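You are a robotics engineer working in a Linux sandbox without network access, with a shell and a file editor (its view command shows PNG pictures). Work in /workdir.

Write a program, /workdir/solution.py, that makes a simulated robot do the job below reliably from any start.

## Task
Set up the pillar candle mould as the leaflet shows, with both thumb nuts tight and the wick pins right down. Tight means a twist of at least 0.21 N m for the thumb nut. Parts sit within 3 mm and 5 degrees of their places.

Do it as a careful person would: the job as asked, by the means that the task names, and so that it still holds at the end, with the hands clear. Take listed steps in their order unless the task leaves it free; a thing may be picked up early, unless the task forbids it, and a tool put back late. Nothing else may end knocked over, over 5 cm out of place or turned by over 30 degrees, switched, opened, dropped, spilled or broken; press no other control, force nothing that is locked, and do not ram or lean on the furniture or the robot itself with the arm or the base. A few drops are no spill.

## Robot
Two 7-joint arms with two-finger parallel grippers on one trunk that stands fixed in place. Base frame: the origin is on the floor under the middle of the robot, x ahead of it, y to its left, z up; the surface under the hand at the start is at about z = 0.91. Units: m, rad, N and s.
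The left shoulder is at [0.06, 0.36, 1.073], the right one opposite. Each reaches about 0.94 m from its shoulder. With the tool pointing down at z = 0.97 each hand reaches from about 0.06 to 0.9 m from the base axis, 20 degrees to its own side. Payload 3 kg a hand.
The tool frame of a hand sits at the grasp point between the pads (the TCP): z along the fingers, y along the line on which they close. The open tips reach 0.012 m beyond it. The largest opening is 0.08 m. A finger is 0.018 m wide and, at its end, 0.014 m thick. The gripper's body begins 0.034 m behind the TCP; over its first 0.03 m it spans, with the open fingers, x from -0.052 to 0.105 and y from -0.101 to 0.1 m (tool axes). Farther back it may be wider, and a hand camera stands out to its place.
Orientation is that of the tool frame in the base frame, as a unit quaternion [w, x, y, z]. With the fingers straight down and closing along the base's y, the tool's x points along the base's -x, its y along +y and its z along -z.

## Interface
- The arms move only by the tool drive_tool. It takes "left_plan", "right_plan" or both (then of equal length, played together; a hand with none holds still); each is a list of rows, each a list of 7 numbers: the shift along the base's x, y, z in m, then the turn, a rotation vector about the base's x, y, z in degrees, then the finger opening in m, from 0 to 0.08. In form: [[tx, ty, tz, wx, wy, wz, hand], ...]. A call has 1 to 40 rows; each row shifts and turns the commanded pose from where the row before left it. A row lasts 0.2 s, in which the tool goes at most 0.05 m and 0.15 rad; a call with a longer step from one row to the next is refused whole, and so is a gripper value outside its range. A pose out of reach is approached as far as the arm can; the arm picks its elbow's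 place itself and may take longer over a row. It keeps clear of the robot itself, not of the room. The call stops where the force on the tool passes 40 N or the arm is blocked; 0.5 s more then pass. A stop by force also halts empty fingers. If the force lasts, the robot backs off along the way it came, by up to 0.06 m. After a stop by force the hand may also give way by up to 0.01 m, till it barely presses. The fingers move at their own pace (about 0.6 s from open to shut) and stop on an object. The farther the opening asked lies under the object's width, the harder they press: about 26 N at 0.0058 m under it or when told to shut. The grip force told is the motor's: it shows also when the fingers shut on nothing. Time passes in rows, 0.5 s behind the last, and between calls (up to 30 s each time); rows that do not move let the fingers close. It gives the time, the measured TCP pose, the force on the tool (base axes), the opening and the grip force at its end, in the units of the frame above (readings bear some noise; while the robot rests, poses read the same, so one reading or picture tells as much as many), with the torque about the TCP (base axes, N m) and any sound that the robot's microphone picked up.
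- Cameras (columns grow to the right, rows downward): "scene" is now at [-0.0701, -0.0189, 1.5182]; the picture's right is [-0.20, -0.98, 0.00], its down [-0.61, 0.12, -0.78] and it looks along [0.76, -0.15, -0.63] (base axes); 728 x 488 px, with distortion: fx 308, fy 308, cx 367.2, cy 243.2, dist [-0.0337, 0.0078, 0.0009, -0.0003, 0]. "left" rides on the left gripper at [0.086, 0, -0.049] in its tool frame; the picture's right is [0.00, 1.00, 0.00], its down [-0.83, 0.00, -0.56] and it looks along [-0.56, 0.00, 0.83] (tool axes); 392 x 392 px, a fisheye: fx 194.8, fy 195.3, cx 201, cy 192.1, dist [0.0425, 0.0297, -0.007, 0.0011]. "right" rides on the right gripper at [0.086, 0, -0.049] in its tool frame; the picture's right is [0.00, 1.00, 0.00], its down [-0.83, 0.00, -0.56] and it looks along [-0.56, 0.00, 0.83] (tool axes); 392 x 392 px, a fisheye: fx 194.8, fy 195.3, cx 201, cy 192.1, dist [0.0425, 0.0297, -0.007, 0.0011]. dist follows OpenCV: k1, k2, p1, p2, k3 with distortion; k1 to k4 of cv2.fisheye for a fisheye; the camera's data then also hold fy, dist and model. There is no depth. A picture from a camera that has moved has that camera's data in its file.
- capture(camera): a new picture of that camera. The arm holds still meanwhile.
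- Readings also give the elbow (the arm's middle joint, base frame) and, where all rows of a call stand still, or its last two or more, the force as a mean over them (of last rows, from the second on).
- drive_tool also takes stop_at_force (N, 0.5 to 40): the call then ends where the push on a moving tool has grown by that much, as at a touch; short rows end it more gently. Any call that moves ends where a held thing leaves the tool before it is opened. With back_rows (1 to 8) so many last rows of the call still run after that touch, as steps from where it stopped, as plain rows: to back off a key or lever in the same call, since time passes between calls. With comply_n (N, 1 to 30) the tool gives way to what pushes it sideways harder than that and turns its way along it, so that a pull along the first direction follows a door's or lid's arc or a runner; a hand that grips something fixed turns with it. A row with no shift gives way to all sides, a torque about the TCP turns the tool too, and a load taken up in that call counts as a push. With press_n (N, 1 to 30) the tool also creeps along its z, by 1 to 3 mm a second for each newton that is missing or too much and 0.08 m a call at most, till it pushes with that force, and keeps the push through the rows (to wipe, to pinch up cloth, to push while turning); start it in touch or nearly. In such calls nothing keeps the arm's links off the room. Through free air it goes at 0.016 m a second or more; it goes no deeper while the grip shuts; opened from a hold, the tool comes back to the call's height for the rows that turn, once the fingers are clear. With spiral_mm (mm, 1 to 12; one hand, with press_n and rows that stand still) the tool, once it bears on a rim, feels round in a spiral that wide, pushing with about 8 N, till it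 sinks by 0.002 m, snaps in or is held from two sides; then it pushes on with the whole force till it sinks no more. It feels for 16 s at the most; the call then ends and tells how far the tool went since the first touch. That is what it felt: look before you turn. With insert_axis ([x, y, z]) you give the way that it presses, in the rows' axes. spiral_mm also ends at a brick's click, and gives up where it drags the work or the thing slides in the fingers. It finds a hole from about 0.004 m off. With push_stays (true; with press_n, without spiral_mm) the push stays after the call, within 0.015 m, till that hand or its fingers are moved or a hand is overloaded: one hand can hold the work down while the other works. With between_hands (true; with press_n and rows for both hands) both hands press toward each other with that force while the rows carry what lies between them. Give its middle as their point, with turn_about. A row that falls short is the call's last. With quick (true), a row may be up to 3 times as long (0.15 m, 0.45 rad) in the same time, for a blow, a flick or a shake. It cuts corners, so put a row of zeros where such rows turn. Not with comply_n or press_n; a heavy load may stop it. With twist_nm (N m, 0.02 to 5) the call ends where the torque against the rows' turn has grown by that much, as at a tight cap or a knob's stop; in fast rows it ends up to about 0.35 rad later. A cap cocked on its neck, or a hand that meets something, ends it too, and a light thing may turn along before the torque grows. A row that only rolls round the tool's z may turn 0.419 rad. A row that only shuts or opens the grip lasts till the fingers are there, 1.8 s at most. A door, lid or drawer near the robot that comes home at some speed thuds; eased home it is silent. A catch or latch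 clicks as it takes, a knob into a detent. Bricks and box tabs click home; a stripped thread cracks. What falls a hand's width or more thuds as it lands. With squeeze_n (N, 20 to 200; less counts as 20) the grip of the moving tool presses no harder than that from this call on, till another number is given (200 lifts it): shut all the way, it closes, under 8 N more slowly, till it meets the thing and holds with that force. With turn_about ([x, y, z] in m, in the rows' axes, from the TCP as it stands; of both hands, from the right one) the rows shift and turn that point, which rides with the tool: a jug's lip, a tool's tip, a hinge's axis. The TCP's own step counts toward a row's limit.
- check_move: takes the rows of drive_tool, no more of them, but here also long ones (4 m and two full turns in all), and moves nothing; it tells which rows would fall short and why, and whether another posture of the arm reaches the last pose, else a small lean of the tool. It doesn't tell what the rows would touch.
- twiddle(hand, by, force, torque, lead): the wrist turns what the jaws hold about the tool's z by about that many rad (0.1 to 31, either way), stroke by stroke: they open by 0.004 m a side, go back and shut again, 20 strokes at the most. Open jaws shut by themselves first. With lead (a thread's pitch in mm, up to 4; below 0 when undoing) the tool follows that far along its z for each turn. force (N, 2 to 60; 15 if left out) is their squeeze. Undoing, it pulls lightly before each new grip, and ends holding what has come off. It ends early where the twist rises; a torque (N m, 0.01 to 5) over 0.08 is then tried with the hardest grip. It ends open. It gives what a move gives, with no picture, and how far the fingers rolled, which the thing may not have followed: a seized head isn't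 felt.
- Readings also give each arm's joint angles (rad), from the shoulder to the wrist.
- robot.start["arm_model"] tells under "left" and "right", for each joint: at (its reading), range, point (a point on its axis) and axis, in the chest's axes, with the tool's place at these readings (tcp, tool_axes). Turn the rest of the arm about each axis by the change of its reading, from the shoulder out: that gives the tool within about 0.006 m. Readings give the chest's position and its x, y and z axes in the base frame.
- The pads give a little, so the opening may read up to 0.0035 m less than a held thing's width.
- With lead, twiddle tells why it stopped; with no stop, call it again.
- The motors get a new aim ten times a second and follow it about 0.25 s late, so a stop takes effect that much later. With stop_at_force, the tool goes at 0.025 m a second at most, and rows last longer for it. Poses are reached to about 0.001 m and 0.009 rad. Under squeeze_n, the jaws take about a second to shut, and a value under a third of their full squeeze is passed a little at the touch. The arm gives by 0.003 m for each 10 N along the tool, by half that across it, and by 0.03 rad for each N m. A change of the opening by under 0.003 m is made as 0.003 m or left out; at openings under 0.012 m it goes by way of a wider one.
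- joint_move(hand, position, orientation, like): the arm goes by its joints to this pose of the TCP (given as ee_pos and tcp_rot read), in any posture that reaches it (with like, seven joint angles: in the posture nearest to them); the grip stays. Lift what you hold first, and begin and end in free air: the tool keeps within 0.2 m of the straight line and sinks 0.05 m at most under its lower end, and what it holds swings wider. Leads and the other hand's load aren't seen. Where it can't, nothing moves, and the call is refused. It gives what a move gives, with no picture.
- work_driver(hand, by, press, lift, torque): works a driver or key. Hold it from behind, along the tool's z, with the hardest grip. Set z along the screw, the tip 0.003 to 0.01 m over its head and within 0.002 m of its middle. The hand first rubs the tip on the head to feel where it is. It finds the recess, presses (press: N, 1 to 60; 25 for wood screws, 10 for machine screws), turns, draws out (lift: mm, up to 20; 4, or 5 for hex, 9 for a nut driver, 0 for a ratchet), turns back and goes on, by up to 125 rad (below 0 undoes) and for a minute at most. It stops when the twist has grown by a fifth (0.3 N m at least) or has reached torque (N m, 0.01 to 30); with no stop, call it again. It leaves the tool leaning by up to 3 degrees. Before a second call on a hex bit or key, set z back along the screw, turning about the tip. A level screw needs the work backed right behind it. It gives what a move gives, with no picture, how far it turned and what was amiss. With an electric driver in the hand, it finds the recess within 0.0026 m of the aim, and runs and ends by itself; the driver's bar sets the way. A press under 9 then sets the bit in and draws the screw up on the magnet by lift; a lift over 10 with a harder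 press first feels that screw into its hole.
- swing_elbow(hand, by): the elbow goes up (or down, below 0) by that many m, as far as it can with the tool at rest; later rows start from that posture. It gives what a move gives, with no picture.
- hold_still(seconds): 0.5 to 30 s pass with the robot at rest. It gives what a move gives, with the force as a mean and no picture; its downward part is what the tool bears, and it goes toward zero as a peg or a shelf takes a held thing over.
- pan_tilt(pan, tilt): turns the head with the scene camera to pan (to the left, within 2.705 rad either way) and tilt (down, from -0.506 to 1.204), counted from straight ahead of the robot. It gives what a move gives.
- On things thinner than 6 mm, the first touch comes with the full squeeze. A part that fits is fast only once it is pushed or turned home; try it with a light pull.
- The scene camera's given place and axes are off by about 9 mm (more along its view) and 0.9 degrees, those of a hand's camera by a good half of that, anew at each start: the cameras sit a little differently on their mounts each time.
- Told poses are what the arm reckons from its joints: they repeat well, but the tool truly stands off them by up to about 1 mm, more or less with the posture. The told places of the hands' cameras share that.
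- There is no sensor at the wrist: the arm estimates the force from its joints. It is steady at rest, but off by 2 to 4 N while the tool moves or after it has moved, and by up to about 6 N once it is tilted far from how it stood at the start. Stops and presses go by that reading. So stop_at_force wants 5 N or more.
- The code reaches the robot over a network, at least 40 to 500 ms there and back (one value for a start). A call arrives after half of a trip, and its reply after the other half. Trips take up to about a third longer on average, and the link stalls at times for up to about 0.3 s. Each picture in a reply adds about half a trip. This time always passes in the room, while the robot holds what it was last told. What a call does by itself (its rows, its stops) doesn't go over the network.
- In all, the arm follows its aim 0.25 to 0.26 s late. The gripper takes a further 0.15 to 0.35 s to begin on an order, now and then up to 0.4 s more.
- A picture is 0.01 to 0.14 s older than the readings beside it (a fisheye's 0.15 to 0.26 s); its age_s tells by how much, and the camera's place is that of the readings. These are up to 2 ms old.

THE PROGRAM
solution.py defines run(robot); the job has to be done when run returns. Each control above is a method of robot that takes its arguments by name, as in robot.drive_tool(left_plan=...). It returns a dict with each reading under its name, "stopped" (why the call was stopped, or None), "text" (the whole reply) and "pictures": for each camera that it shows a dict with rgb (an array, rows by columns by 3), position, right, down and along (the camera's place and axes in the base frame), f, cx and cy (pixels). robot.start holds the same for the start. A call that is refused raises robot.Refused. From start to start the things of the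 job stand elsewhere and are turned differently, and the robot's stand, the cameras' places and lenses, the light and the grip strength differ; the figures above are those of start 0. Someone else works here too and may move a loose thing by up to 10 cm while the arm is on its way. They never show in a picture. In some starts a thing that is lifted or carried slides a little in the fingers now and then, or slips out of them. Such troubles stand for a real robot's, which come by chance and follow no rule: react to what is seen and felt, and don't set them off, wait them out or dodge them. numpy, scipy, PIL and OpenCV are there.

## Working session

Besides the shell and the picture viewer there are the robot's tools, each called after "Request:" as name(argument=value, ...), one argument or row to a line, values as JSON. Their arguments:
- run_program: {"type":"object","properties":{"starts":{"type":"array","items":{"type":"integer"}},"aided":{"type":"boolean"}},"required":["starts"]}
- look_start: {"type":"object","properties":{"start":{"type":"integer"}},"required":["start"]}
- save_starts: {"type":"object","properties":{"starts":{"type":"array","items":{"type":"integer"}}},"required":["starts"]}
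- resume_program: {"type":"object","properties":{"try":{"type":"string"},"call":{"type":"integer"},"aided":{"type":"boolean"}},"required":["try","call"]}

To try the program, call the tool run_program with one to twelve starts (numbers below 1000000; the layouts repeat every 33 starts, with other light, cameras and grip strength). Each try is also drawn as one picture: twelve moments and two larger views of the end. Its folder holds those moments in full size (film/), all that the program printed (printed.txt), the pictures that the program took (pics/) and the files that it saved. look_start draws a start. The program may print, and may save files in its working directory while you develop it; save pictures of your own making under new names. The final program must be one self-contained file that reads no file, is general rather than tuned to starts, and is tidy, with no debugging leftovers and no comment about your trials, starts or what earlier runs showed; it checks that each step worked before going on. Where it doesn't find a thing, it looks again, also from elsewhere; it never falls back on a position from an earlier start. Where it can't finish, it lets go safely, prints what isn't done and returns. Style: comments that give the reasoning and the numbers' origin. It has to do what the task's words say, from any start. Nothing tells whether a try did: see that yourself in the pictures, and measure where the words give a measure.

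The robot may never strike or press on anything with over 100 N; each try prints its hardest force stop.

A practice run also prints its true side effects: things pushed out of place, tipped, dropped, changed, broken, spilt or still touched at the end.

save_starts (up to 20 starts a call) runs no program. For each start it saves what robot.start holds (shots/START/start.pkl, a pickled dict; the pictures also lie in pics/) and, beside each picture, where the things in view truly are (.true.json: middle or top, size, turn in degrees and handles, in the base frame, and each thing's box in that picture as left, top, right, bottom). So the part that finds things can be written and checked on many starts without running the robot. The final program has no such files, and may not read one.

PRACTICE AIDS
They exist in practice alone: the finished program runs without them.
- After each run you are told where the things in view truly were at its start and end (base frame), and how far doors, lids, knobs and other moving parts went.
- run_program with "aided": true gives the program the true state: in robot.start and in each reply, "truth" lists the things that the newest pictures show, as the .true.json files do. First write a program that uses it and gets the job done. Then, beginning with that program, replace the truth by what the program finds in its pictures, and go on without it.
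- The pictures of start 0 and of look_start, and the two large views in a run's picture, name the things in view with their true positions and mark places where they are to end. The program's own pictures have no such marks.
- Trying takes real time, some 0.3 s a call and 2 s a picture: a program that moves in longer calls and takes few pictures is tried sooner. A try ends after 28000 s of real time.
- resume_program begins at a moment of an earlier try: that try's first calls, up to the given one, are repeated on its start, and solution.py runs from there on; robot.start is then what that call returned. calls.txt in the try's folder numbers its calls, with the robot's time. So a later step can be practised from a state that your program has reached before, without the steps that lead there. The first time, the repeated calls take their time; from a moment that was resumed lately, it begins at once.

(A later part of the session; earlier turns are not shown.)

```bash
cd /workdir && cat src/50_plan.py; cat dev/p2.py
```

```text
# ---------------------------------------------------------------------------------------------
# Choosing grasps
# ---------------------------------------------------------------------------------------------
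class Grip(NamedTuple):
    tips: float        # the fingertips' height over the part's foot
    squeeze: float     # N
    leans: tuple       # for fitting it, best first; 10 shows the camera a little more of the seat
    entry: float       # how high over its seat the foot first meets what it has to pass


GRIPS = {"cone": Grip(0.0072, 20, (10, 0, 20, -10, 30), PLATE_HEIGHT - CONE_SEAT),     # tips just over the plate
         "tube": Grip(0.057, 30, (10, 0, 20, -10, 30, -20), CONE_HEIGHT - FLANGE_HEIGHT),   # palm just over the rim
         "bar": Grip(0.002, 40, (10, 0, 20, -10), STUD_HEIGHT - BAR_SEAT),
         "nut": Grip(0.002, 30, (0, 10, -10), STUD_HEIGHT - NUT_SEAT - THREAD),
         "pin": Grip(PIN_SHAFT + 0.0015, 30, (10, 0, -10, 20, -20), PIN_SHAFT)}
FERRY_LEANS = (10, 0, 20, 30, -10, -20, 35, 40, 45, 50, 55)      # leaning outwards lengthens the reach
FALLEN_LEANS = (45, 40, 35, 30, 20, 10, 0, -10, -20, -25, -30)   # as far as the worktop may let the hand lean
SKEWS = ((0,), (10, -10), (20, -20), (35, -35), (50, -50))       # the closing pads turn a lying part square
ROOMY = 0.010          # more clearance than this is no better
SNUG = 0.002           # with less, it pays to make room first
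TIGHT = -0.002         # the least that will do: the hand's boxes are 2 to 4 mm larger than the hand


def opening_for(part, wide):
    """Wide to take a part up, as its place is less sure then; barely open to let go among its neighbours."""
    return min(part.width + (0.015 if part.kind == "pin" and part.tilt < 25 else 0.022) * (1 if wide else 0.5), 0.08)


def stands(part):
    """Upright on the worktop or, for a pin, in its holder."""
    return part.tilt < 5 and part.p[2] < TABLE + (0.008 if part.kind == "pin" else 0.002)


class Grasp(NamedTuple):
    room: float        # the hand's clearance
    side: str
    pose: np.ndarray
    hold: tuple


def grasp_pose(part, yaw, lean, along=0.0):
    """The pose that holds a part, along its length by so much, with the fingertips at their height."""
    dip = 0.012 * np.cos(np.radians(lean)) + 0.009 * abs(np.sin(np.radians(lean)))
    point = part.middle + along * part.R[:, 2 if part.solids[0].round else 0]
    if part.tilt > 25:
        return np.array([*point[:2], max(point[2], part.heights()[0] + 0.0015 + dip), yaw, lean, 0])
    if lean > 42:      # at full stretch, hold it with the ends of the pads
        point = point + (0.008 if part.kind == "tube" else 0.003) * turn(Z, yaw) @ X
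    return np.array([*point[:2], point[2] - part.solids[0].centre[2] + GRIPS[part.kind].tips + dip, yaw, lean, 0])


def gripped(part, point, axes):
    """A copy of a part as the closing pads leave it: midway between them and, if it lies, square to them."""
    across, axis = axes[:, 1], part.R[:, 2]
    lies = part.solids[0].round and 25 < part.tilt < 155
    swing = turn(Z, heading(axis - across * (axis @ across)) - heading(axis)) if lies else np.eye(3)
    offset = swing @ (part.middle - point)
    return part.centred(point + offset - across * (offset @ across), swing @ part.R)


def put_pose(side, hold, place, yaw):
    """The pose at about this yaw that brings a part, so held, to a place; it may be turned where that does not show."""
    axes = place.R @ hold[1].T
    off = yaw - heading(np.cross(axes[:, 1], Z))
    axes = turn(Z, 180 * round(off / 180) if place.has_heading else off) @ axes
    pose = pose_of(side, place.centred(place.middle, axes @ hold[1]).p - axes @ hold[0], axes)
    pose[3] = yaw + wrap(pose[3] - yaw)
    return pose


def yaws_at(side, point, along=None):
    """The yaws that the last joint allows at a point: all round, or the two along a direction."""
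    middle = middle_yaw(side, point)
    if along is None:
        return middle + np.arange(-YAW_RANGE, YAW_RANGE + 1, 4.0)
    return middle + wrap(heading(along) - middle + np.array([0, 180]))


def ranked(side, part, poses, hold_at, balls, opening, rise):
    """The grasps at those poses that are within reach and have room, the best first.

    The way straight up counts too, which at full stretch goes on a slant towards the shoulder.
    """
    boxes, options = HAND_BODY + finger_boxes(opening), []
    balls = balls[np.linalg.norm(balls[:, :2] - poses[0][:2], axis=1) < 0.45]
    for pose in poses:
        spare = min(spare_reach(side, pose), spare_reach(side, pose + rise * UP))
        new = all((abs(pose - failed) > [0.01, 0.01, 0.01, 25, 4, 4]).any() for failed in part.failed)
        if new and spare > 0 and wrist_allows(side, pose):
            bonus = 0.1 * min(spare, 0.03) - 1e-5 * abs(pose[3] - middle_yaw(side, pose))
            options.append((min(clearance(side, pose, boxes, balls), ROOMY), bonus, pose))
    checked = []
    for room, bonus, pose in sorted(options, key=lambda option: -option[0] - option[1]):
        while checked and checked[0][0] >= room + bonus:
            yield checked.pop(0)[1]
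        if room >= TIGHT:
            hold = hold_at(pose)
            for height in (0.02, 0.04, 0.065, 0.09, 0.12):
                lifted = within_reach(side, pose + height * UP)
                room = min(room, clearance(side, lifted, boxes, balls))
                if height > 0.05 and np.linalg.norm(lifted[:2] - pose[:2]) > 0.002:
                    room = min(room, clearance(side, lifted, boxes + [load_box(part, hold)], balls) + 0.004)
            if room >= TIGHT:
                checked = sorted(checked + [(room + bonus, Grasp(room, side, pose, hold))], key=lambda option: -option[0])
    yield from (grasp for _, grasp in checked)


def takes(side, part, lean, balls, along=0.0, skew=0):
    """The grasps that pick a part up.

    The fingers close level, across the bar and square (but for skew) to the axis of a tilted part.  On
    a pin in the holder they close along the holder, which is the way it leans there, and so set it upright.
    """
    def hold_at(pose):
        return hold_of(gripped(part, pose[:3], tool_axes(pose)), pose[:3], tool_axes(pose))

    opening = opening_for(part, True)
    tilted = part.solids[0].round and part.has_heading
    direction = part.R[:, 2] if tilted else part.R[:, 0] if part.kind in ("bar", "pin") else None
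    poses = [grasp_pose(part, yaw + skew, lean, along) for yaw in yaws_at(side, part.middle, direction)]
    if part.tilt > 25:     # the hand must not meet the part itself
        poses = [pose for pose in poses if clearance(side, pose, HAND_BODY + finger_boxes(opening - 0.004), part.cloud()) > 0]
    return ranked(side, part, poses, hold_at, balls, opening, 0.05 if part.kind == "pin" else 0.02) if poses else iter(())


def best_put(side, hold, place, balls, rise):
    """The best grasp that brings a part, so held, to a place, or None.

    A pin can swing in the fingers along the hand's x.  With that along the bar, its tip cannot miss the bar.
    """
    if place.has_heading:
        yaws = yaws_at(side, place.middle, np.cross(place.R @ hold[1][1], Z))[:1 if place.kind == "pin" else 2]
    else:
        yaws = yaws_at(side, place.middle, place.R[:, 0] if place.kind == "pin" and abs(hold[1][2, 2]) > 0.9 else None)
    poses = [put_pose(side, hold, place, yaw) for yaw in yaws]
    return next(ranked(side, place, poses, lambda pose: hold, balls, opening_for(place, False), rise), None)


def usual_put(place, lean, balls):
    """The same for the right hand at a part's seat, with the part held in the usual way."""
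    pose = grasp_pose(place, heading(place.R[:, 0]), lean)
    return best_put("right", hold_of(place, pose[:3], tool_axes(pose)), place, balls, GRIPS[place.kind].entry + 0.003)


def in_the_way(thing, grasp, opening, margin):
    """Whether the hand would come within margin of a thing, at a grasp or on its way up from it."""
    balls, boxes = thing.cloud() + [0, 0, 0, margin], HAND_BODY + finger_boxes(opening)
    return any(clearance(grasp.side, grasp.pose + rise * UP, boxes, balls) < min(grasp.room, 0) for rise in (0, 0.03, 0.06))


def best_of(options):
    """Of (room, ...) options, best first: a later one has to win by 1 mm for each place further down."""
    best, best_merit = None, -np.inf
    for rank, option in enumerate(options):
        if ROOMY - 0.001 * rank <= best_merit:
            break
        if option and option[0] - 0.001 * rank > best_merit:
            best, best_merit = option, option[0] - 0.001 * rank
    return best


def direct_plan(part, seated, balls):
    """(room, take, put) for the right hand to fit a part in one go, or None."""
    def option(lean):
        plans = [(take, best_put("right", take.hold, seated, balls, GRIPS[part.kind].entry + 0.003))
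                 for take in islice(takes("right", part, lean, balls), 1 if stands(part) else 2)]
        return max(((min(take.room, put.room), take, put) for take, put in plans if put), key=lambda plan: plan[0], default=None)

    return best_of(map(option, GRIPS[part.kind].leans if part.tilt < 25 else FALLEN_LEANS))


def any_grasp(part, balls):
    """(room, take, how the part is let go) to move a part about on the worktop with either hand, or None."""
    sides = sorted(SHOULDER, key=lambda side: np.linalg.norm(part.p - SHOULDER[side]))
    if part.kind == "pin" or (part.tilt > 25 and part.solids[0].round):
        return righting(sides, part, balls)
    if part.kind == "bar":
        ways = [(lean, along) for along in (0, 0.03, -0.03, 0.06, -0.06) for lean in (10, 0)]
    else:
        ways = [(lean, 0.0) for lean in FERRY_LEANS]
    options = [(abs(lean - 10) + 600 * abs(along), next(takes(side, part, lean, balls, along), None))
               for side in sides for lean, along in ways]
    take = best_of(take for _, take in sorted(options, key=lambda option: option[0]) if take)
    return take and (take.room, take, part.resting(np.eye(3)))


def turned_down(part, hold, goal):
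    """(cost, part) for the lean in which to let a held part go on the worktop with its tilt nearest to goal.

    Where the hand would touch first, a light part may drop by 12 mm; a millimetre of that costs a degree.
    """
    options = []
    for lean in np.arange(-55, 66, 2.5):
        pose = np.array([*part.middle, 0, lean, 0])
        place = part.resting(tool_axes(pose) @ hold[1])
        pose[:3] = place.p - tool_axes(pose) @ hold[0]
        fingers = min(pose[2] + np.dot(corner, tool_axes(pose)[2]) for corner in ((0.009, 0, 0.012), (-0.009, 0, 0.012)))
        drop = max(0.005 - clearance("right", pose, HAND_BODY, np.zeros((0, 4))), TABLE + 0.002 - fingers, 0)
        if drop < (0.002 if part.kind == "tube" else 0.012):
            options.append((abs(place.tilt - goal) + 1000 * drop + 0.02 * abs(lean), place.moved(place.p + drop * Z)))
    return min(options, key=lambda option: option[0], default=(np.inf, None))


def righting(sides, part, balls):
    """Like any_grasp, for a fallen part: the hand leans one way to take it and the other way to let it go.

    That turns it by up to 90 degrees, so one that is upside down goes onto its side first.  A pin
    cannot stand, and is laid down.
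    """
    alongs = (0.025, -0.025) if part.kind == "tube" else (0.0,)                # a tube is held near its future top
    options = []
    for skews in SKEWS:
        for side, along, lean, skew in product(sides, alongs, FALLEN_LEANS, skews):
            for take in islice(takes(side, part, lean, balls, along, skew), 2):
                goal = FALLEN["pin"][0] if part.kind == "pin" else 180 if along < 0 else 0
                cost, place = turned_down(part, take.hold, goal)
                options.append((cost + 2000 * max(0.004 - take.room, 0), take, place))
        if any(cost < np.inf and take.room > SNUG for cost, take, _ in options):
            break
    cost, take, place = min(options, key=lambda option: option[0], default=(np.inf, None, None))
    return (take.room, take, place) if cost < np.inf else None
import sys; A=sys.argv[1:]; sys.argv=sys.argv[:1]
exec(open('dev/e1.py').read()); exec(open('src/50_plan.py').read()); exec(open('src/60_job.py').read())
import json,os
t=open('dev/p1.py').read(); exec(t[t.index('def layout'):t.index('for n in map')].replace(" and n!=9",""))
class R0: start=pickle.load(open('shots/0/start.pkl','rb'))
class Dry(Job):
    def survey(s):
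        S=layout(s.n)
        if not any(t.kind=='holder' for t in S): S.append(Thing('holder',None,np.mean([t.p for t in S if t.kind=='pin'],0)-0.006*Z,turn(Z,90)))
        for t in S:
            m=next((x for x in s.order+[s.plate,s.holder] if x.kind==t.kind and x.size==t.size and x not in s.scene),None)
            if m: m.p,m.R=t.p,t.R
            if t.kind=="leaflet": s.leaflet=t
            if m or t.kind=="leaflet": s.scene.append(m or t)
        for p in s.pins: p.R=s.holder.R@turn(Z,90)
        s.grid.top=((s.grid.xy[...,0]>0.47)&(s.grid.xy[...,1]<0.2)).astype(np.uint8); s.out=[]
        s.miss=[p.name for p in s.order if p not in s.scene]
    def take(s,part,g): s.arms[g.side].held=part; s.arms[g.side].hold=g.hold; s.g=g
    def set_down(s,arm,place,yaw):
        p=arm.held; s.out.append(f'[{p.name} {s.g.side[0]}{s.g.pose[4]:.0f} {s.g.room*1000:.0f} {p.p[:2].round(2)}->{place.p[:2].round(2)}'+(f' t{p.tilt:.0f}->{place.tilt:.0f}' if p.tilt>5 else '')+']')
        if not stands(place): place=place.resting(turn(Z,heading(place.R[:,2])+90)@turn(X,87.2 if p.kind=='pin' else 0 if place.tilt<40 or (p.kind=='tube' and place.tilt>150) else 90 if place.tilt<140 else 180))
        p.become(place); arm.held=None
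    def insert(s,part,yaw):
        put=best_put('right',s.g.hold,s.seated(part),s.balls([part]),0.01)
        s.add_to_stack(part); s.hand.held=None
        if s.g.room<0.004 or put.room<0.001 or s.g.pose[4] not in(0,10): s.out.append(f'{part.kind}{s.g.pose[4]:.0f}:{s.g.room*1000:.0f}/{put.room*1000:.0f}')
    def clamp(s):
        s.twists=[1,1]
        for n in s.nuts:
            n.p=n.p-THREAD*Z; yaws=middle_yaw("right",n.p)+np.arange(148,-152,-8.); b=s.balls([n,s.bar,s.plate])
            f=sum(clearance("right",grasp_pose(n,y,0),HAND_BODY+finger_boxes(0.04),b)>0.002 for y in yaws)
            if f<len(yaws): s.out.append(f'sweep{f*8}')
def dry(n,cls=Dry):
    j=cls(R0); j.n=n; t0=time.time()
    try: j.work(); res=''
    except GiveUp as e: res='GIVEUP '+str(e)
    print(n,j.miss or '',' '.join(j.out).replace('  ',' '),res,f'{time.time()-t0:.0f}s',flush=True); return j
for n in map(int,A): dry(n)
```

```bash
cd /workdir && export OMP_NUM_THREADS=1 && (timeout 550 python3 dev/p2.py $(seq 0 16) > /tmp/a.txt 2>&1 & timeout 550 python3 dev/p2.py $(seq 17 32) > /tmp/b.txt 2>&1; wait); cat /tmp/a.txt /tmp/b.txt | cut -c1-260
```

```text
0  cone20:6/10 [medium tube l10 10 [0.84 0.12]->[0.58 0.13]]  4s
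1  cone20:10/10 [medium tube l10 10 [0.81 0.12]->[0.64 0.06]] nut-10:10/10  5s
2  [medium cone l10 10 [0.83 0.12]->[0.56 0.11]] pin10:4/10  5s
3  cone20:7/10 [bar r10 9 [ 0.54 -0.2 ]->[ 0.51 -0.21]] [narrow tube l35 9 [ 0.88 -0.01]->[0.62 0.08]] pin10:4/10  4s
4  [narrow tube l20 10 [0.85 0.1 ]->[0.62 0.03]] nut-10:10/10  4s
5  cone-10:7/5 [medium cone l10 10 [0.84 0.08]->[0.67 0.06]] cone20:10/8 tube20:10/7 [nut r20 1 [ 0.67 -0.32]->[ 0.61 -0.37]] pin10:4/10 pin10:4/10  12s
6  cone20:10/10 cone20:8/9  4s
7  [wide tube l10 10 [0.7 0.14]->[ 0.51 -0.02]] [medium cone l50 3 [0.93 0.07]->[ 0.56 -0.37]] [bar r10 10 [ 0.51 -0.2 ]->[ 0.62 -0.42]]  16s
8  [bar r10 10 [ 0.53 -0.16]->[0.66 0.05]] [medium tube l45 10 [0.95 0.12]->[ 0.56 -0.26]] pin10:4/10 pin10:4/10  4s
9    3s
10  pin10:4/10  3s
11  cone-10:3/5 pin10:4/10  4s
12    4s
13  [medium cone l10 10 [0.74 0.14]->[0.61 0.06]] [bar r10 10 [ 0.54 -0.15]->[ 0.51 -0.13]] pin10:4/10  6s
14  [wide tube l30 10 [0.9 0.1]->[0.66 0.03]] pin10:4/10  4s
15  [bar r10 10 [ 0.55 -0.2 ]->[ 0.54 -0.19]] [medium tube l20 10 [0.89 0.12]->[0.59 0.11]] pin10:4/10  4s
16  [narrow cone l20 10 [0.89 0.11]->[0.51 0.11]] [bar r10 10 [ 0.54 -0.11]->[ 0.51 -0.11]] pin10:4/10  4s
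17  cone30:5/7 [bar r10 10 [ 0.55 -0.14]->[ 0.51 -0.14]]  4s
18  cone-10:8/5 [bar r10 6 [ 0.63 -0.14]->[ 0.59 -0.05]] [narrow tube l20 10 [0.85 0.06]->[0.53 0.13]] tube20:10/7  5s
19  [medium cone l10 7 [0.79 0.05]->[0.61 0.05]] [bar r10 8 [ 0.56 -0.18]->[ 0.51 -0.14]] [wide tube l10 10 [0.82 0.15]->[0.64 0.06]]  6s
20  [medium tube l10 10 [0.53 0.06]->[0.58 0.03]] [wide tube l10 10 [0.67 0.05]->[0.51 0.05]] [medium cone l45 8 [0.86 0.04]->[0.58 0.14]] cone-10:10/6 pin10:4/10  8s
21  cone20:8/8 [bar r10 10 [ 0.58 -0.21]->[ 0.56 -0.21]] tube20:10/10 tube30:10/2 pin10:4/10  5s
22  [bar r10 10 [ 0.53 -0.21]->[ 0.51 -0.21]] [narrow tube l10 10 [0.84 0.11]->[0.64 0.05]]  4s
23  [medium tube l10 10 [0.79 0.09]->[0.56 0.11]] [medium cone l-20 10 [0.87 0.09]->[0.53 0.02]] pin10:4/10  6s
24  [medium tube l10 10 [0.82 0.1 ]->[0.67 0.02]]  5s
25  cone-10:10/10 [medium tube l10 10 [0.83 0.15]->[0.67 0.02]] pin10:4/10  4s
26  cone30:7/8 GIVEUP neither hand can get at the narrow tube 3s
27  [bar r10 9 [ 0.56 -0.2 ]->[ 0.54 -0.21]] tube30:10/10 tube30:10/2 pin10:4/10  3s
28  [narrow cone l10 10 [0.84 0.16]->[0.62 0.14]] [narrow tube l20 10 [0.86 0.08]->[0.58 0.02]] pin10:4/10  5s
29  tube30:10/10 pin10:4/10  3s
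30  [bar r10 10 [ 0.54 -0.2 ]->[ 0.53 -0.19]]  4s
31  [medium cone l30 10 [0.89 0.1 ]->[ 0.59 -0.35]] pin10:4/10  5s
32  [medium tube l10 10 [0.77 0.08]->[0.58 0.11]] [wide tube r10 10 [ 0.77 -0.02]->[0.7 0. ]] [medium cone l-20 10 [0.86 0.08]->[0.53 0.03]] pin10:4/10  7s
```

```bash
cd /workdir && cat src/40_bench.py
```

```text
# ---------------------------------------------------------------------------------------------
# Knowing where everything is
# ---------------------------------------------------------------------------------------------
# Viewpoints 0.26 m over the worktop.  They face all ways, which shows up the cameras' offsets.
LOOKOUTS = {"left": [(0.58, 0.10, 1.18, -110, 10, 0), (0.70, 0.10, 1.17, -195, 30, 0)],
            "right": [(0.60, -0.42, 1.18, 0, 0, 0), (0.63, -0.20, 1.18, 5, 0, 0), (0.58, 0.0, 1.18, 20, 0, 0),
                      (0.62, 0.0, 1.17, 120, 15, 0), (0.68, 0.0, 1.17, 205, 30, 0), (0.74, -0.20, 1.17, 190, 30, 0),
                      (0.72, -0.42, 1.17, 175, 30, 0)]}
MORE_LOOKOUTS = [(0.55, -0.50, 1.14, 90, 25, 0), (0.72, -0.45, 1.14, 90, 20, 0), (0.55, -0.25, 1.14, 90, 25, 0),
                 (0.70, -0.18, 1.14, -60, 20, 0), (0.55, 0.0, 1.14, -60, 25, 0), (0.68, 0.02, 1.14, -60, 20, 0)]
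# The left hand waits high up and ahead: drawn back, its elbow would swing out towards the wall.
PARK = {"left": np.array([0.46, 0.34, 1.42, -40, 0, 0.0]), "right": np.array([0.36, -0.42, 1.24, 40, 0, 0.0])}
FOUND = 0.66                                       # a look-alike has at most half to two thirds of a part's outline
SEEN = 0.5                                         # a part is where it was thought if this share of it shows
GONE = 0.3                                         # chance alone finds up to this share


def motions_of(thing):
    return SLIDE_AND_TURN if thing.has_heading else SLIDE


def refined(views, thing, scene, reaches=(6, 4, 2.5, 2), motions=None):
    """A copy of a thing, fitted to the views amid the rest of the scene."""
    copy, lying_pin = thing.moved(thing.p), thing.kind == "pin" and thing.tilt > 80 and motions is None
    motions = SLIDE if lying_pin else motions_of(thing) if motions is None else motions
    fit(views, [([copy], motions)], [other for other in scene if other is not thing] + [copy], reaches)
    if lying_pin:
        turn_to_shaft(views, copy, 12)
    return copy


def joint_support(things):
    return sum(thing.support * thing.sighted for thing in things) / max(sum(thing.sighted for thing in things), 1)


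def doubt(thing):
    """The share of its outline that was not found, plus what chance may have done for a short outline."""
    return 1 - thing.support + 1 / np.sqrt(thing.sighted + 1)


def settle_on(wanted, options, known):
    """Let wanted things become the best of the options that show well and are no other thing; give those."""
    found = []
    for option in sorted(options, key=doubt):
        thing = next((t for t in wanted if t.size == option.size and t not in found), None)
        alike = found + [other for other in known if other.kind == option.kind]
        if thing and option.support > FOUND and all(np.linalg.norm(option.middle - other.middle) > 0.02 for other in alike):
            thing.become(option)
            found.append(thing)
    note('identify', wanted[0].name, ' '.join(f'{o.support:.2f}/{o.sighted:.0f}t{o.tilt:.0f}' + '*' * any(o.p is t.p for t in found) for o in sorted(options, key=doubt)[:len(wanted) + 3]))
    return found


def resting_options(views, wanted, grid, known, tilts):
    """Fitted guesses at the wanted things (all of one colour), resting on the worktop at these tilts."""
    guesses = [thing.resting(np.eye(3)) for thing in wanted if 0 in tilts]     # it may have dropped straight down
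    for tilt in tilts:
        pattern = wanted[len(wanted) // 2].resting(turn(X, tilt))
        for _, guess in seek(views, pattern, grid, known, 2 * len(wanted) + 1):
            if guess.kind == "tube":               # told apart by their width alone
                guesses += [tube.centred(guess.middle).resting(guess.R) for tube in wanted]
            elif guess.kind == "pin":
                turn_to_shaft(views, guess, 180)
                guesses.append(guess)
            else:                                  # the two ends of the plate differ, and those of a lying part
                guesses += [guess.centred(guess.middle, turn(Z, yaw) @ guess.R)
                            for yaw in ((0, 180) if guess.kind == "plate" or tilt == 90 else (0,))]
    return [refined(views, guess, known, (7, 4, 2.5, 2)) for guess in guesses]


def perched_options(views, part, grid, known, rivals):
    """Fitted guesses at a part that rests on other things, at any height and tilt, away from its rivals."""
    spots = [spot for height in np.arange(0.008, 0.15, 0.012)
             for spot in seek(views, part.centred(np.array([0, 0, TABLE + height]), np.eye(3)), grid, rivals, 2)]
    tilts = (25, 50, 90, 135) if part.solids[0].round else (15,)
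    turns = [np.eye(3), turn(X, 180)] + [turn(turn(Z, yaw) @ X, tilt) for tilt in tilts for yaw in range(0, 360, 45)]
    options = [refined(views, guess.centred(guess.middle, R @ guess.R), known, (9, 6, 4), ANY_MOTION)
               for _, guess in sorted(spots, key=lambda spot: -spot[0])[:4] for R in turns]
    options = [refined(views, option, known, (4, 2.5, 2, 2), ANY_MOTION) for option in sorted(options, key=doubt)[:12]]
    return [option for option in options if option.heights()[0] > TABLE - 0.004]


class Bench:
    """The arms, and all that is known of the things on the worktop."""

    def __init__(self, robot):
        self.arms = {side: Arm(robot, side) for side in SHOULDER}
        self.hand = self.arms["right"]             # the one that assembles
        self.busy = self.hand                      # the one that moved last
        self.plate, self.bar, self.holder, self.leaflet = (Thing(kind) for kind in ("plate", "bar", "holder", "leaflet"))
        self.cones, self.tubes = ([Thing(kind, size) for size in SIZES] for kind in ("cone", "tube"))
        self.nuts, self.pins = [Thing("nut") for _ in STUD_AT], [Thing("pin") for _ in SIZES]
        self.order = self.cones + self.tubes + [self.bar] + self.nuts + self.pins      # the leaflet's
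        for parts, height in ((self.cones, CONE_SEAT), (self.tubes, TUBE_SEAT), (self.pins, PIN_SEAT)):
            for part, size in zip(parts, SIZES):
                part.seat = np.array([POCKET_AT[size], 0, height])
        self.bar.seat = np.array([0, 0, BAR_SEAT])
        for nut, x in zip(self.nuts, STUD_AT):
            nut.seat = np.array([x, 0, NUT_SEAT + THREAD])
        self.scene = []                            # everything whose place is known
        self.stack = [self.plate]                  # the plate and what has been put on it
        self.grid = Map()

    def balls(self, without=()):
        return np.vstack([thing.cloud() for thing in self.scene if thing not in without])

    def loose(self):
        return [part for part in self.order if part in self.scene and part not in self.stack and part.kind != "pin"]

    def seated(self, part):
        return part.moved(self.plate.world(part.seat), self.plate.R)

    def add_to_stack(self, part):
        part.become(self.seated(part))
        self.stack.append(part)
        if part.kind in ("cone", "pin"):           # it hides the rim of its hole
            (self.plate if part.kind == "cone" else self.bar).rims.pop(part.seat[0], None)

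    def forget(self, thing):
        self.scene = [other for other in self.scene if other is not thing]
        self.stack = [other for other in self.stack if other is not thing or other is self.plate]

    def park(self, arm):
        if np.linalg.norm((arm.aim - PARK[arm.side])[:3]) > 0.02:
            arm.travel(PARK[arm.side], self.balls([arm.held]))

    def use(self, arm):
        """The arms take turns over the worktop."""
        if arm is not self.busy:
            self.park(self.busy)
            self.busy = arm

    @staticmethod
    def tour(arm, poses):
        """Pictures from poses that lie so high that nothing needs to be known of the things."""
        views = []
        for pose in poses:
            arm.go(np.array(pose, float), rest=2, opening=0.08)
            views.append(arm.look())
        return views

    def look_from(self, arm, poses):
        """Pictures from the poses, raised as far as the things demand and drawn in as far as the arm does."""
        self.use(arm)
        views, balls = [], self.balls()
        for wish in np.array(poses, float):
            for pose in (within_reach(arm.side, wish + rise * UP) for rise in (0, 0.03, 0.06, 0.1, 0.14)):
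                if clearance(arm.side, pose, HAND_BODY + finger_boxes(0.08), balls) > 0.015:
                    arm.travel(pose, balls, 0.08)
                    views.append(arm.look())
                    break
        return views

    def look_round(self, arm, point, height):
        """Four pictures of a place, from all round."""
        point = np.append(point[:2], height)
        return self.look_from(arm, [(*point, middle_yaw(arm.side, point) + yaw, lean, 0)
                                    for yaw, lean in ((135, 20), (55, 10), (-25, -10), (-115, 15))])

    def survey(self):
        """Find every thing, and with them the true seats of both hand cameras."""
        left, right = self.arms["left"], self.arms["right"]
        mounts = [left.mount, right.mount]
        views = [View(arm.robot.start["pictures"][arm.side], arm.pose[:3], arm.width, arm.mount) for arm in (left, right)]
        views += self.tour(left, LOOKOUTS["left"])
        left.go(PARK["left"])
        views += self.tour(right, LOOKOUTS["right"])
        marks = []
        for thing in self.cones + [self.bar, self.holder]:     # bold colours show even through a cm of error
            marks += [guess for score, guess in seek(views, thing, self.grid, marks) if score > 0.4]
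        fit(views, [([mark], motions_of(mark)) for mark in marks], marks, (14, 10, 7, 5, 3, 2), mounts)
        self.grid.find_top(views)
        self.find_all(views, self.grid)
        if self.missing():
            views += self.tour(right, MORE_LOOKOUTS)
            self.find_all(views, self.grid)
        if self.missing():
            raise GiveUp(f"I cannot find the {self.missing()}")
        views += self.look_round(right, self.plate.p, OVERHEAD + 0.015)                # it takes every part
        parts = [thing for thing in self.scene if thing is not self.leaflet]
        fit(views, [([thing], motions_of(thing)) for thing in parts], self.scene, (4, 3, 2, 2), mounts)
        note('mounts', left.mount, right.mount)

    def missing(self):
        things = [self.leaflet, self.holder, self.plate] + self.order
        return ", ".join(thing.name for thing in things if thing not in self.scene)

    def find_all(self, views, grid, fallen=False):
        """Add to the scene whatever is missing from it and shows in the views."""
        if self.leaflet not in self.scene and (leaflet := find_leaflet(views)):
            self.leaflet.become(leaflet)
            self.scene.append(self.leaflet)
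        for things in [[cone] for cone in self.cones] + [[self.bar], [self.holder], [self.plate], self.nuts, self.tubes, self.pins]:
            if wanted := [thing for thing in things if thing not in self.scene]:
                kind = things[0].kind
                tilts = (0,) * (kind != "pin") + FALLEN.get(kind, ()) * fallen
                options = resting_options(views, wanted, grid, self.scene, tilts)
                if kind == "pin" and self.holder in self.scene:
                    pins = [Thing("pin", None, self.holder.world(foot), self.holder.R @ turn(Z, 90)) for foot in PINS_IN_HOLDER]
                    options += [refined(views, pin, self.scene) for pin in pins]
                self.scene += settle_on(wanted, options, self.scene)
            for part in things:
                if fallen and part in self.order and part not in self.scene:
                    self.find_perched(views, grid, part)

    def find_perched(self, views, grid, part):
        """A part that is not on the worktop may have fallen onto its own seat, or else onto the other things."""
        seat = self.seated(part)
        on_seat = refined(views, seat, self.scene, (3, 2, 2), SLIDE)
        rivals = [thing for thing in self.scene if thing not in self.stack or thing.kind == part.kind]
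        options = perched_options(views, part, grid, self.scene, rivals) + [refined(views, seat, self.scene, motions=ANY_MOTION)]
        self.scene += settle_on([part], [option for option in options if option.sighted > 50], self.scene)
        # A fit that is free to tilt always does a little better than the truth.
        enough = max(SEEN, part.support - 0.15) if part in self.scene else SEEN
        note('seat?', part.name, on_seat.support, on_seat.sighted, (on_seat.p - seat.p) * 1000, enough)
        if on_seat.support > enough and on_seat.sighted > 50 and np.linalg.norm(on_seat.p - seat.p) < 0.002:
            self.scene += [part] * (part not in self.scene)
            self.add_to_stack(part)

    def find_again(self, arm):
        """Look about, first round the hand and then everywhere, for whatever is not where it was thought."""
        views, stack_found = [], False
        for poses in (None, LOOKOUTS["right"], MORE_LOOKOUTS):
            views += self.look_from(self.hand, poses) if poses else self.look_round(arm, arm.pose, 1.13)
            if stack_found := self.find_stack(views):
                self.review(views)
                unknown = [part for part in self.order if part not in self.scene]
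                self.find_all(views, self.grid, fallen=True)
                for part in unknown:
                    views += self.look_closer(part) if part in self.scene else []
                if not self.missing():
                    return
        raise GiveUp(f"I cannot find the {self.missing() if stack_found else 'plate'}")

    def look_closer(self, part):
        """How a part lies, and whether it is that part at all, shows only from close by.  Gives the pictures."""
        arm = self.arms["right" if np.linalg.norm(part.middle - SHOULDER["right"]) < 0.85 else "left"]
        views = self.look_round(arm, part.middle, part.heights()[1] + 0.04)
        as_thought, (x, y, _) = refined(views, part, self.scene), part.middle
        self.forget(part)
        self.find_all(views, Map((x - 0.15, x + 0.15, y - 0.15, y + 0.15)), fallen=True)
        note('closer', part.name, as_thought.support, as_thought.sighted, part.middle, part.tilt)
        if part not in self.scene and as_thought.support > (GONE + SEEN) / 2:
            part.become(as_thought)
            self.scene.append(part)
        elif part in self.scene and part not in self.stack:
            part.become(min(part, as_thought, key=doubt))
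        return views

    def review(self, views):
        """Forget the things that the views should show but do not, and correct the places of the loose ones."""
        for thing in [thing for thing in self.scene if thing is not self.leaflet and not self.is_pinned(thing)]:
            on_seat = thing in self.stack
            copy = refined(views, thing, self.scene, (4, 2.5, 2), LIFT if on_seat else None)
            if copy.sighted > 30 and copy.support < (GONE if on_seat else SEEN):
                note('gone', thing.name, copy.support, copy.sighted)
                self.forget(thing)
            elif copy.support > FOUND and copy.sighted > 50 and not on_seat:
                thing.become(copy)

    def is_pinned(self, thing):
        """The plate, and a part on it that a later one holds in place, can only move with the whole stack."""
        later = {"cone": "tube", "tube": "bar", "bar": "nut"}.get(thing.kind)
        return thing is self.plate or (thing in self.stack and any(
            other.kind == later and other.size in (None, thing.size) for other in self.stack))

    def fitted_stack(self, views, copies, leaders, reaches):
        """Fit copies of the stack's parts as one body, going by the leaders; give them and their support."""
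        others = [thing for thing in self.scene if thing not in self.stack]
        leaders = [copies[self.stack.index(leader)] for leader in leaders]
        before = leaders[0].moved(leaders[0].p)
        fit(views, [(leaders, SLIDE_AND_TURN)], others + copies, reaches)
        # Seen in a row, the clear tubes blur into one another; the plate and the bar show all the same.
        solid = [copy for copy in leaders if copy.kind not in ("cone", "tube")]
        support = max(joint_support(leaders), joint_support(solid) * (sum(copy.sighted for copy in solid) > 30))
        return [copy if copy in leaders else copy.carried(before, leaders[0]) for copy in copies], support

    def find_stack(self, views):
        """Find the plate with all that is on it: where it was, or else from where its boldest part shows."""
        anchor = self.bar if self.bar in self.stack else self.stack[:2][-1]
        guesses = [anchor]
        for attempt in range(2):
            copies, support = max((self.fitted_stack(views, [thing.carried(anchor, guess) for thing in self.stack], self.stack, (9, 6, 4, 2.5, 2))
                                   for guess in guesses), key=lambda result: result[1])
            note('find stack', support, (copies[0].p - self.plate.p) * 1000, heading((copies[0].R @ self.plate.R.T)[:, 0]))
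            if support > SEEN:
                for thing, copy in zip(self.stack, copies):
                    thing.become(copy)
                return True
            if not attempt and sum(copy.sighted for copy in copies) < 30:              # it is out of sight
                return True
            guesses = [guess.centred(guess.middle, turn(Z, yaw) @ guess.R) for _, guess in seek(views, anchor, self.grid, [], 2)
                       for yaw in ((0, 180) if anchor.has_heading else range(-48, 49, 8))]
            guesses = [guess for guess in guesses if guess.R[:, 0] @ anchor.R[:, 0] > 0]
        return False

    def sight_stack(self, view, part):
        """Bring the stack's place up to date for work on a part.  Seen from the hand's present posture, the arm's errors cancel."""
        leaders = [self.bar] if part.kind == "pin" else self.stack             # a pin has to meet the bar, and that has play
        for reaches in ((6, 4, 2.5, 2), (20, 12, 7, 4, 2)):
            copies, support = self.fitted_stack([view], [thing.moved(thing.p) for thing in self.stack], leaders, reaches)
            note('stack', (copies[0].p - self.plate.p)[:2] * 1000, heading((copies[0].R @ self.plate.R.T)[:, 0]), support, sum(c.sighted for c in copies))
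            if support > (0.45 if np.linalg.norm(copies[0].p - self.plate.p) > 0.002 else GONE):
                for thing, copy in zip(self.stack, copies):
                    thing.become(copy)
                return
        if sum(copy.sighted for copy in copies) > 30:
            raise Mishap("the plate is not where it was")

    def free_places(self, part, pattern):
        """Copies of the pattern on bare worktop, for a part: first those that are far from all else and easy to reach."""
        others = [thing for thing in self.scene if thing is not part]
        taken = np.zeros_like(self.grid.top)
        for thing in others:
            cells = np.round((thing.cloud()[:, :2] - self.grid.xy[0, 0]) / CELL).astype(np.int32)
            cv2.fillConvexPoly(taken, cv2.convexHull(cells), 1)
        gap = CELL * cv2.distanceTransform(1 - taken, cv2.DIST_L2, 5)
        gap = np.minimum(gap, self.grid.distance(self.plate) - 0.03)               # the hand has to work there
        # No further right or back than the things have shown the worktop to be flat; 1 cm in from its edges.
        flat = self.grid.top & (self.grid.xy[..., 1] > min(thing.p[1] for thing in others)) & (self.grid.xy[..., 0] < self.leaflet.p[0] - 0.02)
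        gap = np.minimum(gap, 3 * (CELL * cv2.distanceTransform(flat.astype(np.uint8), cv2.DIST_L2, 5) - 0.01))
        spots, options = self.grid.xy[::8, ::8].reshape(-1, 2), []
        for yaw in range(0, 1 if not pattern.has_heading else 360 if pattern.kind == "pin" else 180, 15):
            skin = pattern.centred(np.zeros(3), turn(Z, yaw) @ pattern.R).cloud()[::3, :2]
            least = sample(gap.astype(np.float32), (spots[:, None] + skin - self.grid.xy[0, 0]) / CELL).min(1)
            far = np.linalg.norm(spots - SHOULDER["right"][:2], axis=1)
            merit = np.minimum(least, 0.05) - 0.3 * np.maximum(far - 0.72, 0) - 0.03 * np.linalg.norm(spots - part.p[:2], axis=1)
            options += [(m, spot, yaw) for m, spot, room in zip(merit, spots, least) if room > 0.008]
        return (pattern.centred(np.append(spot, pattern.middle[2]), turn(Z, yaw) @ pattern.R)
                for _, spot, yaw in sorted(options, key=lambda option: -option[0]))
```

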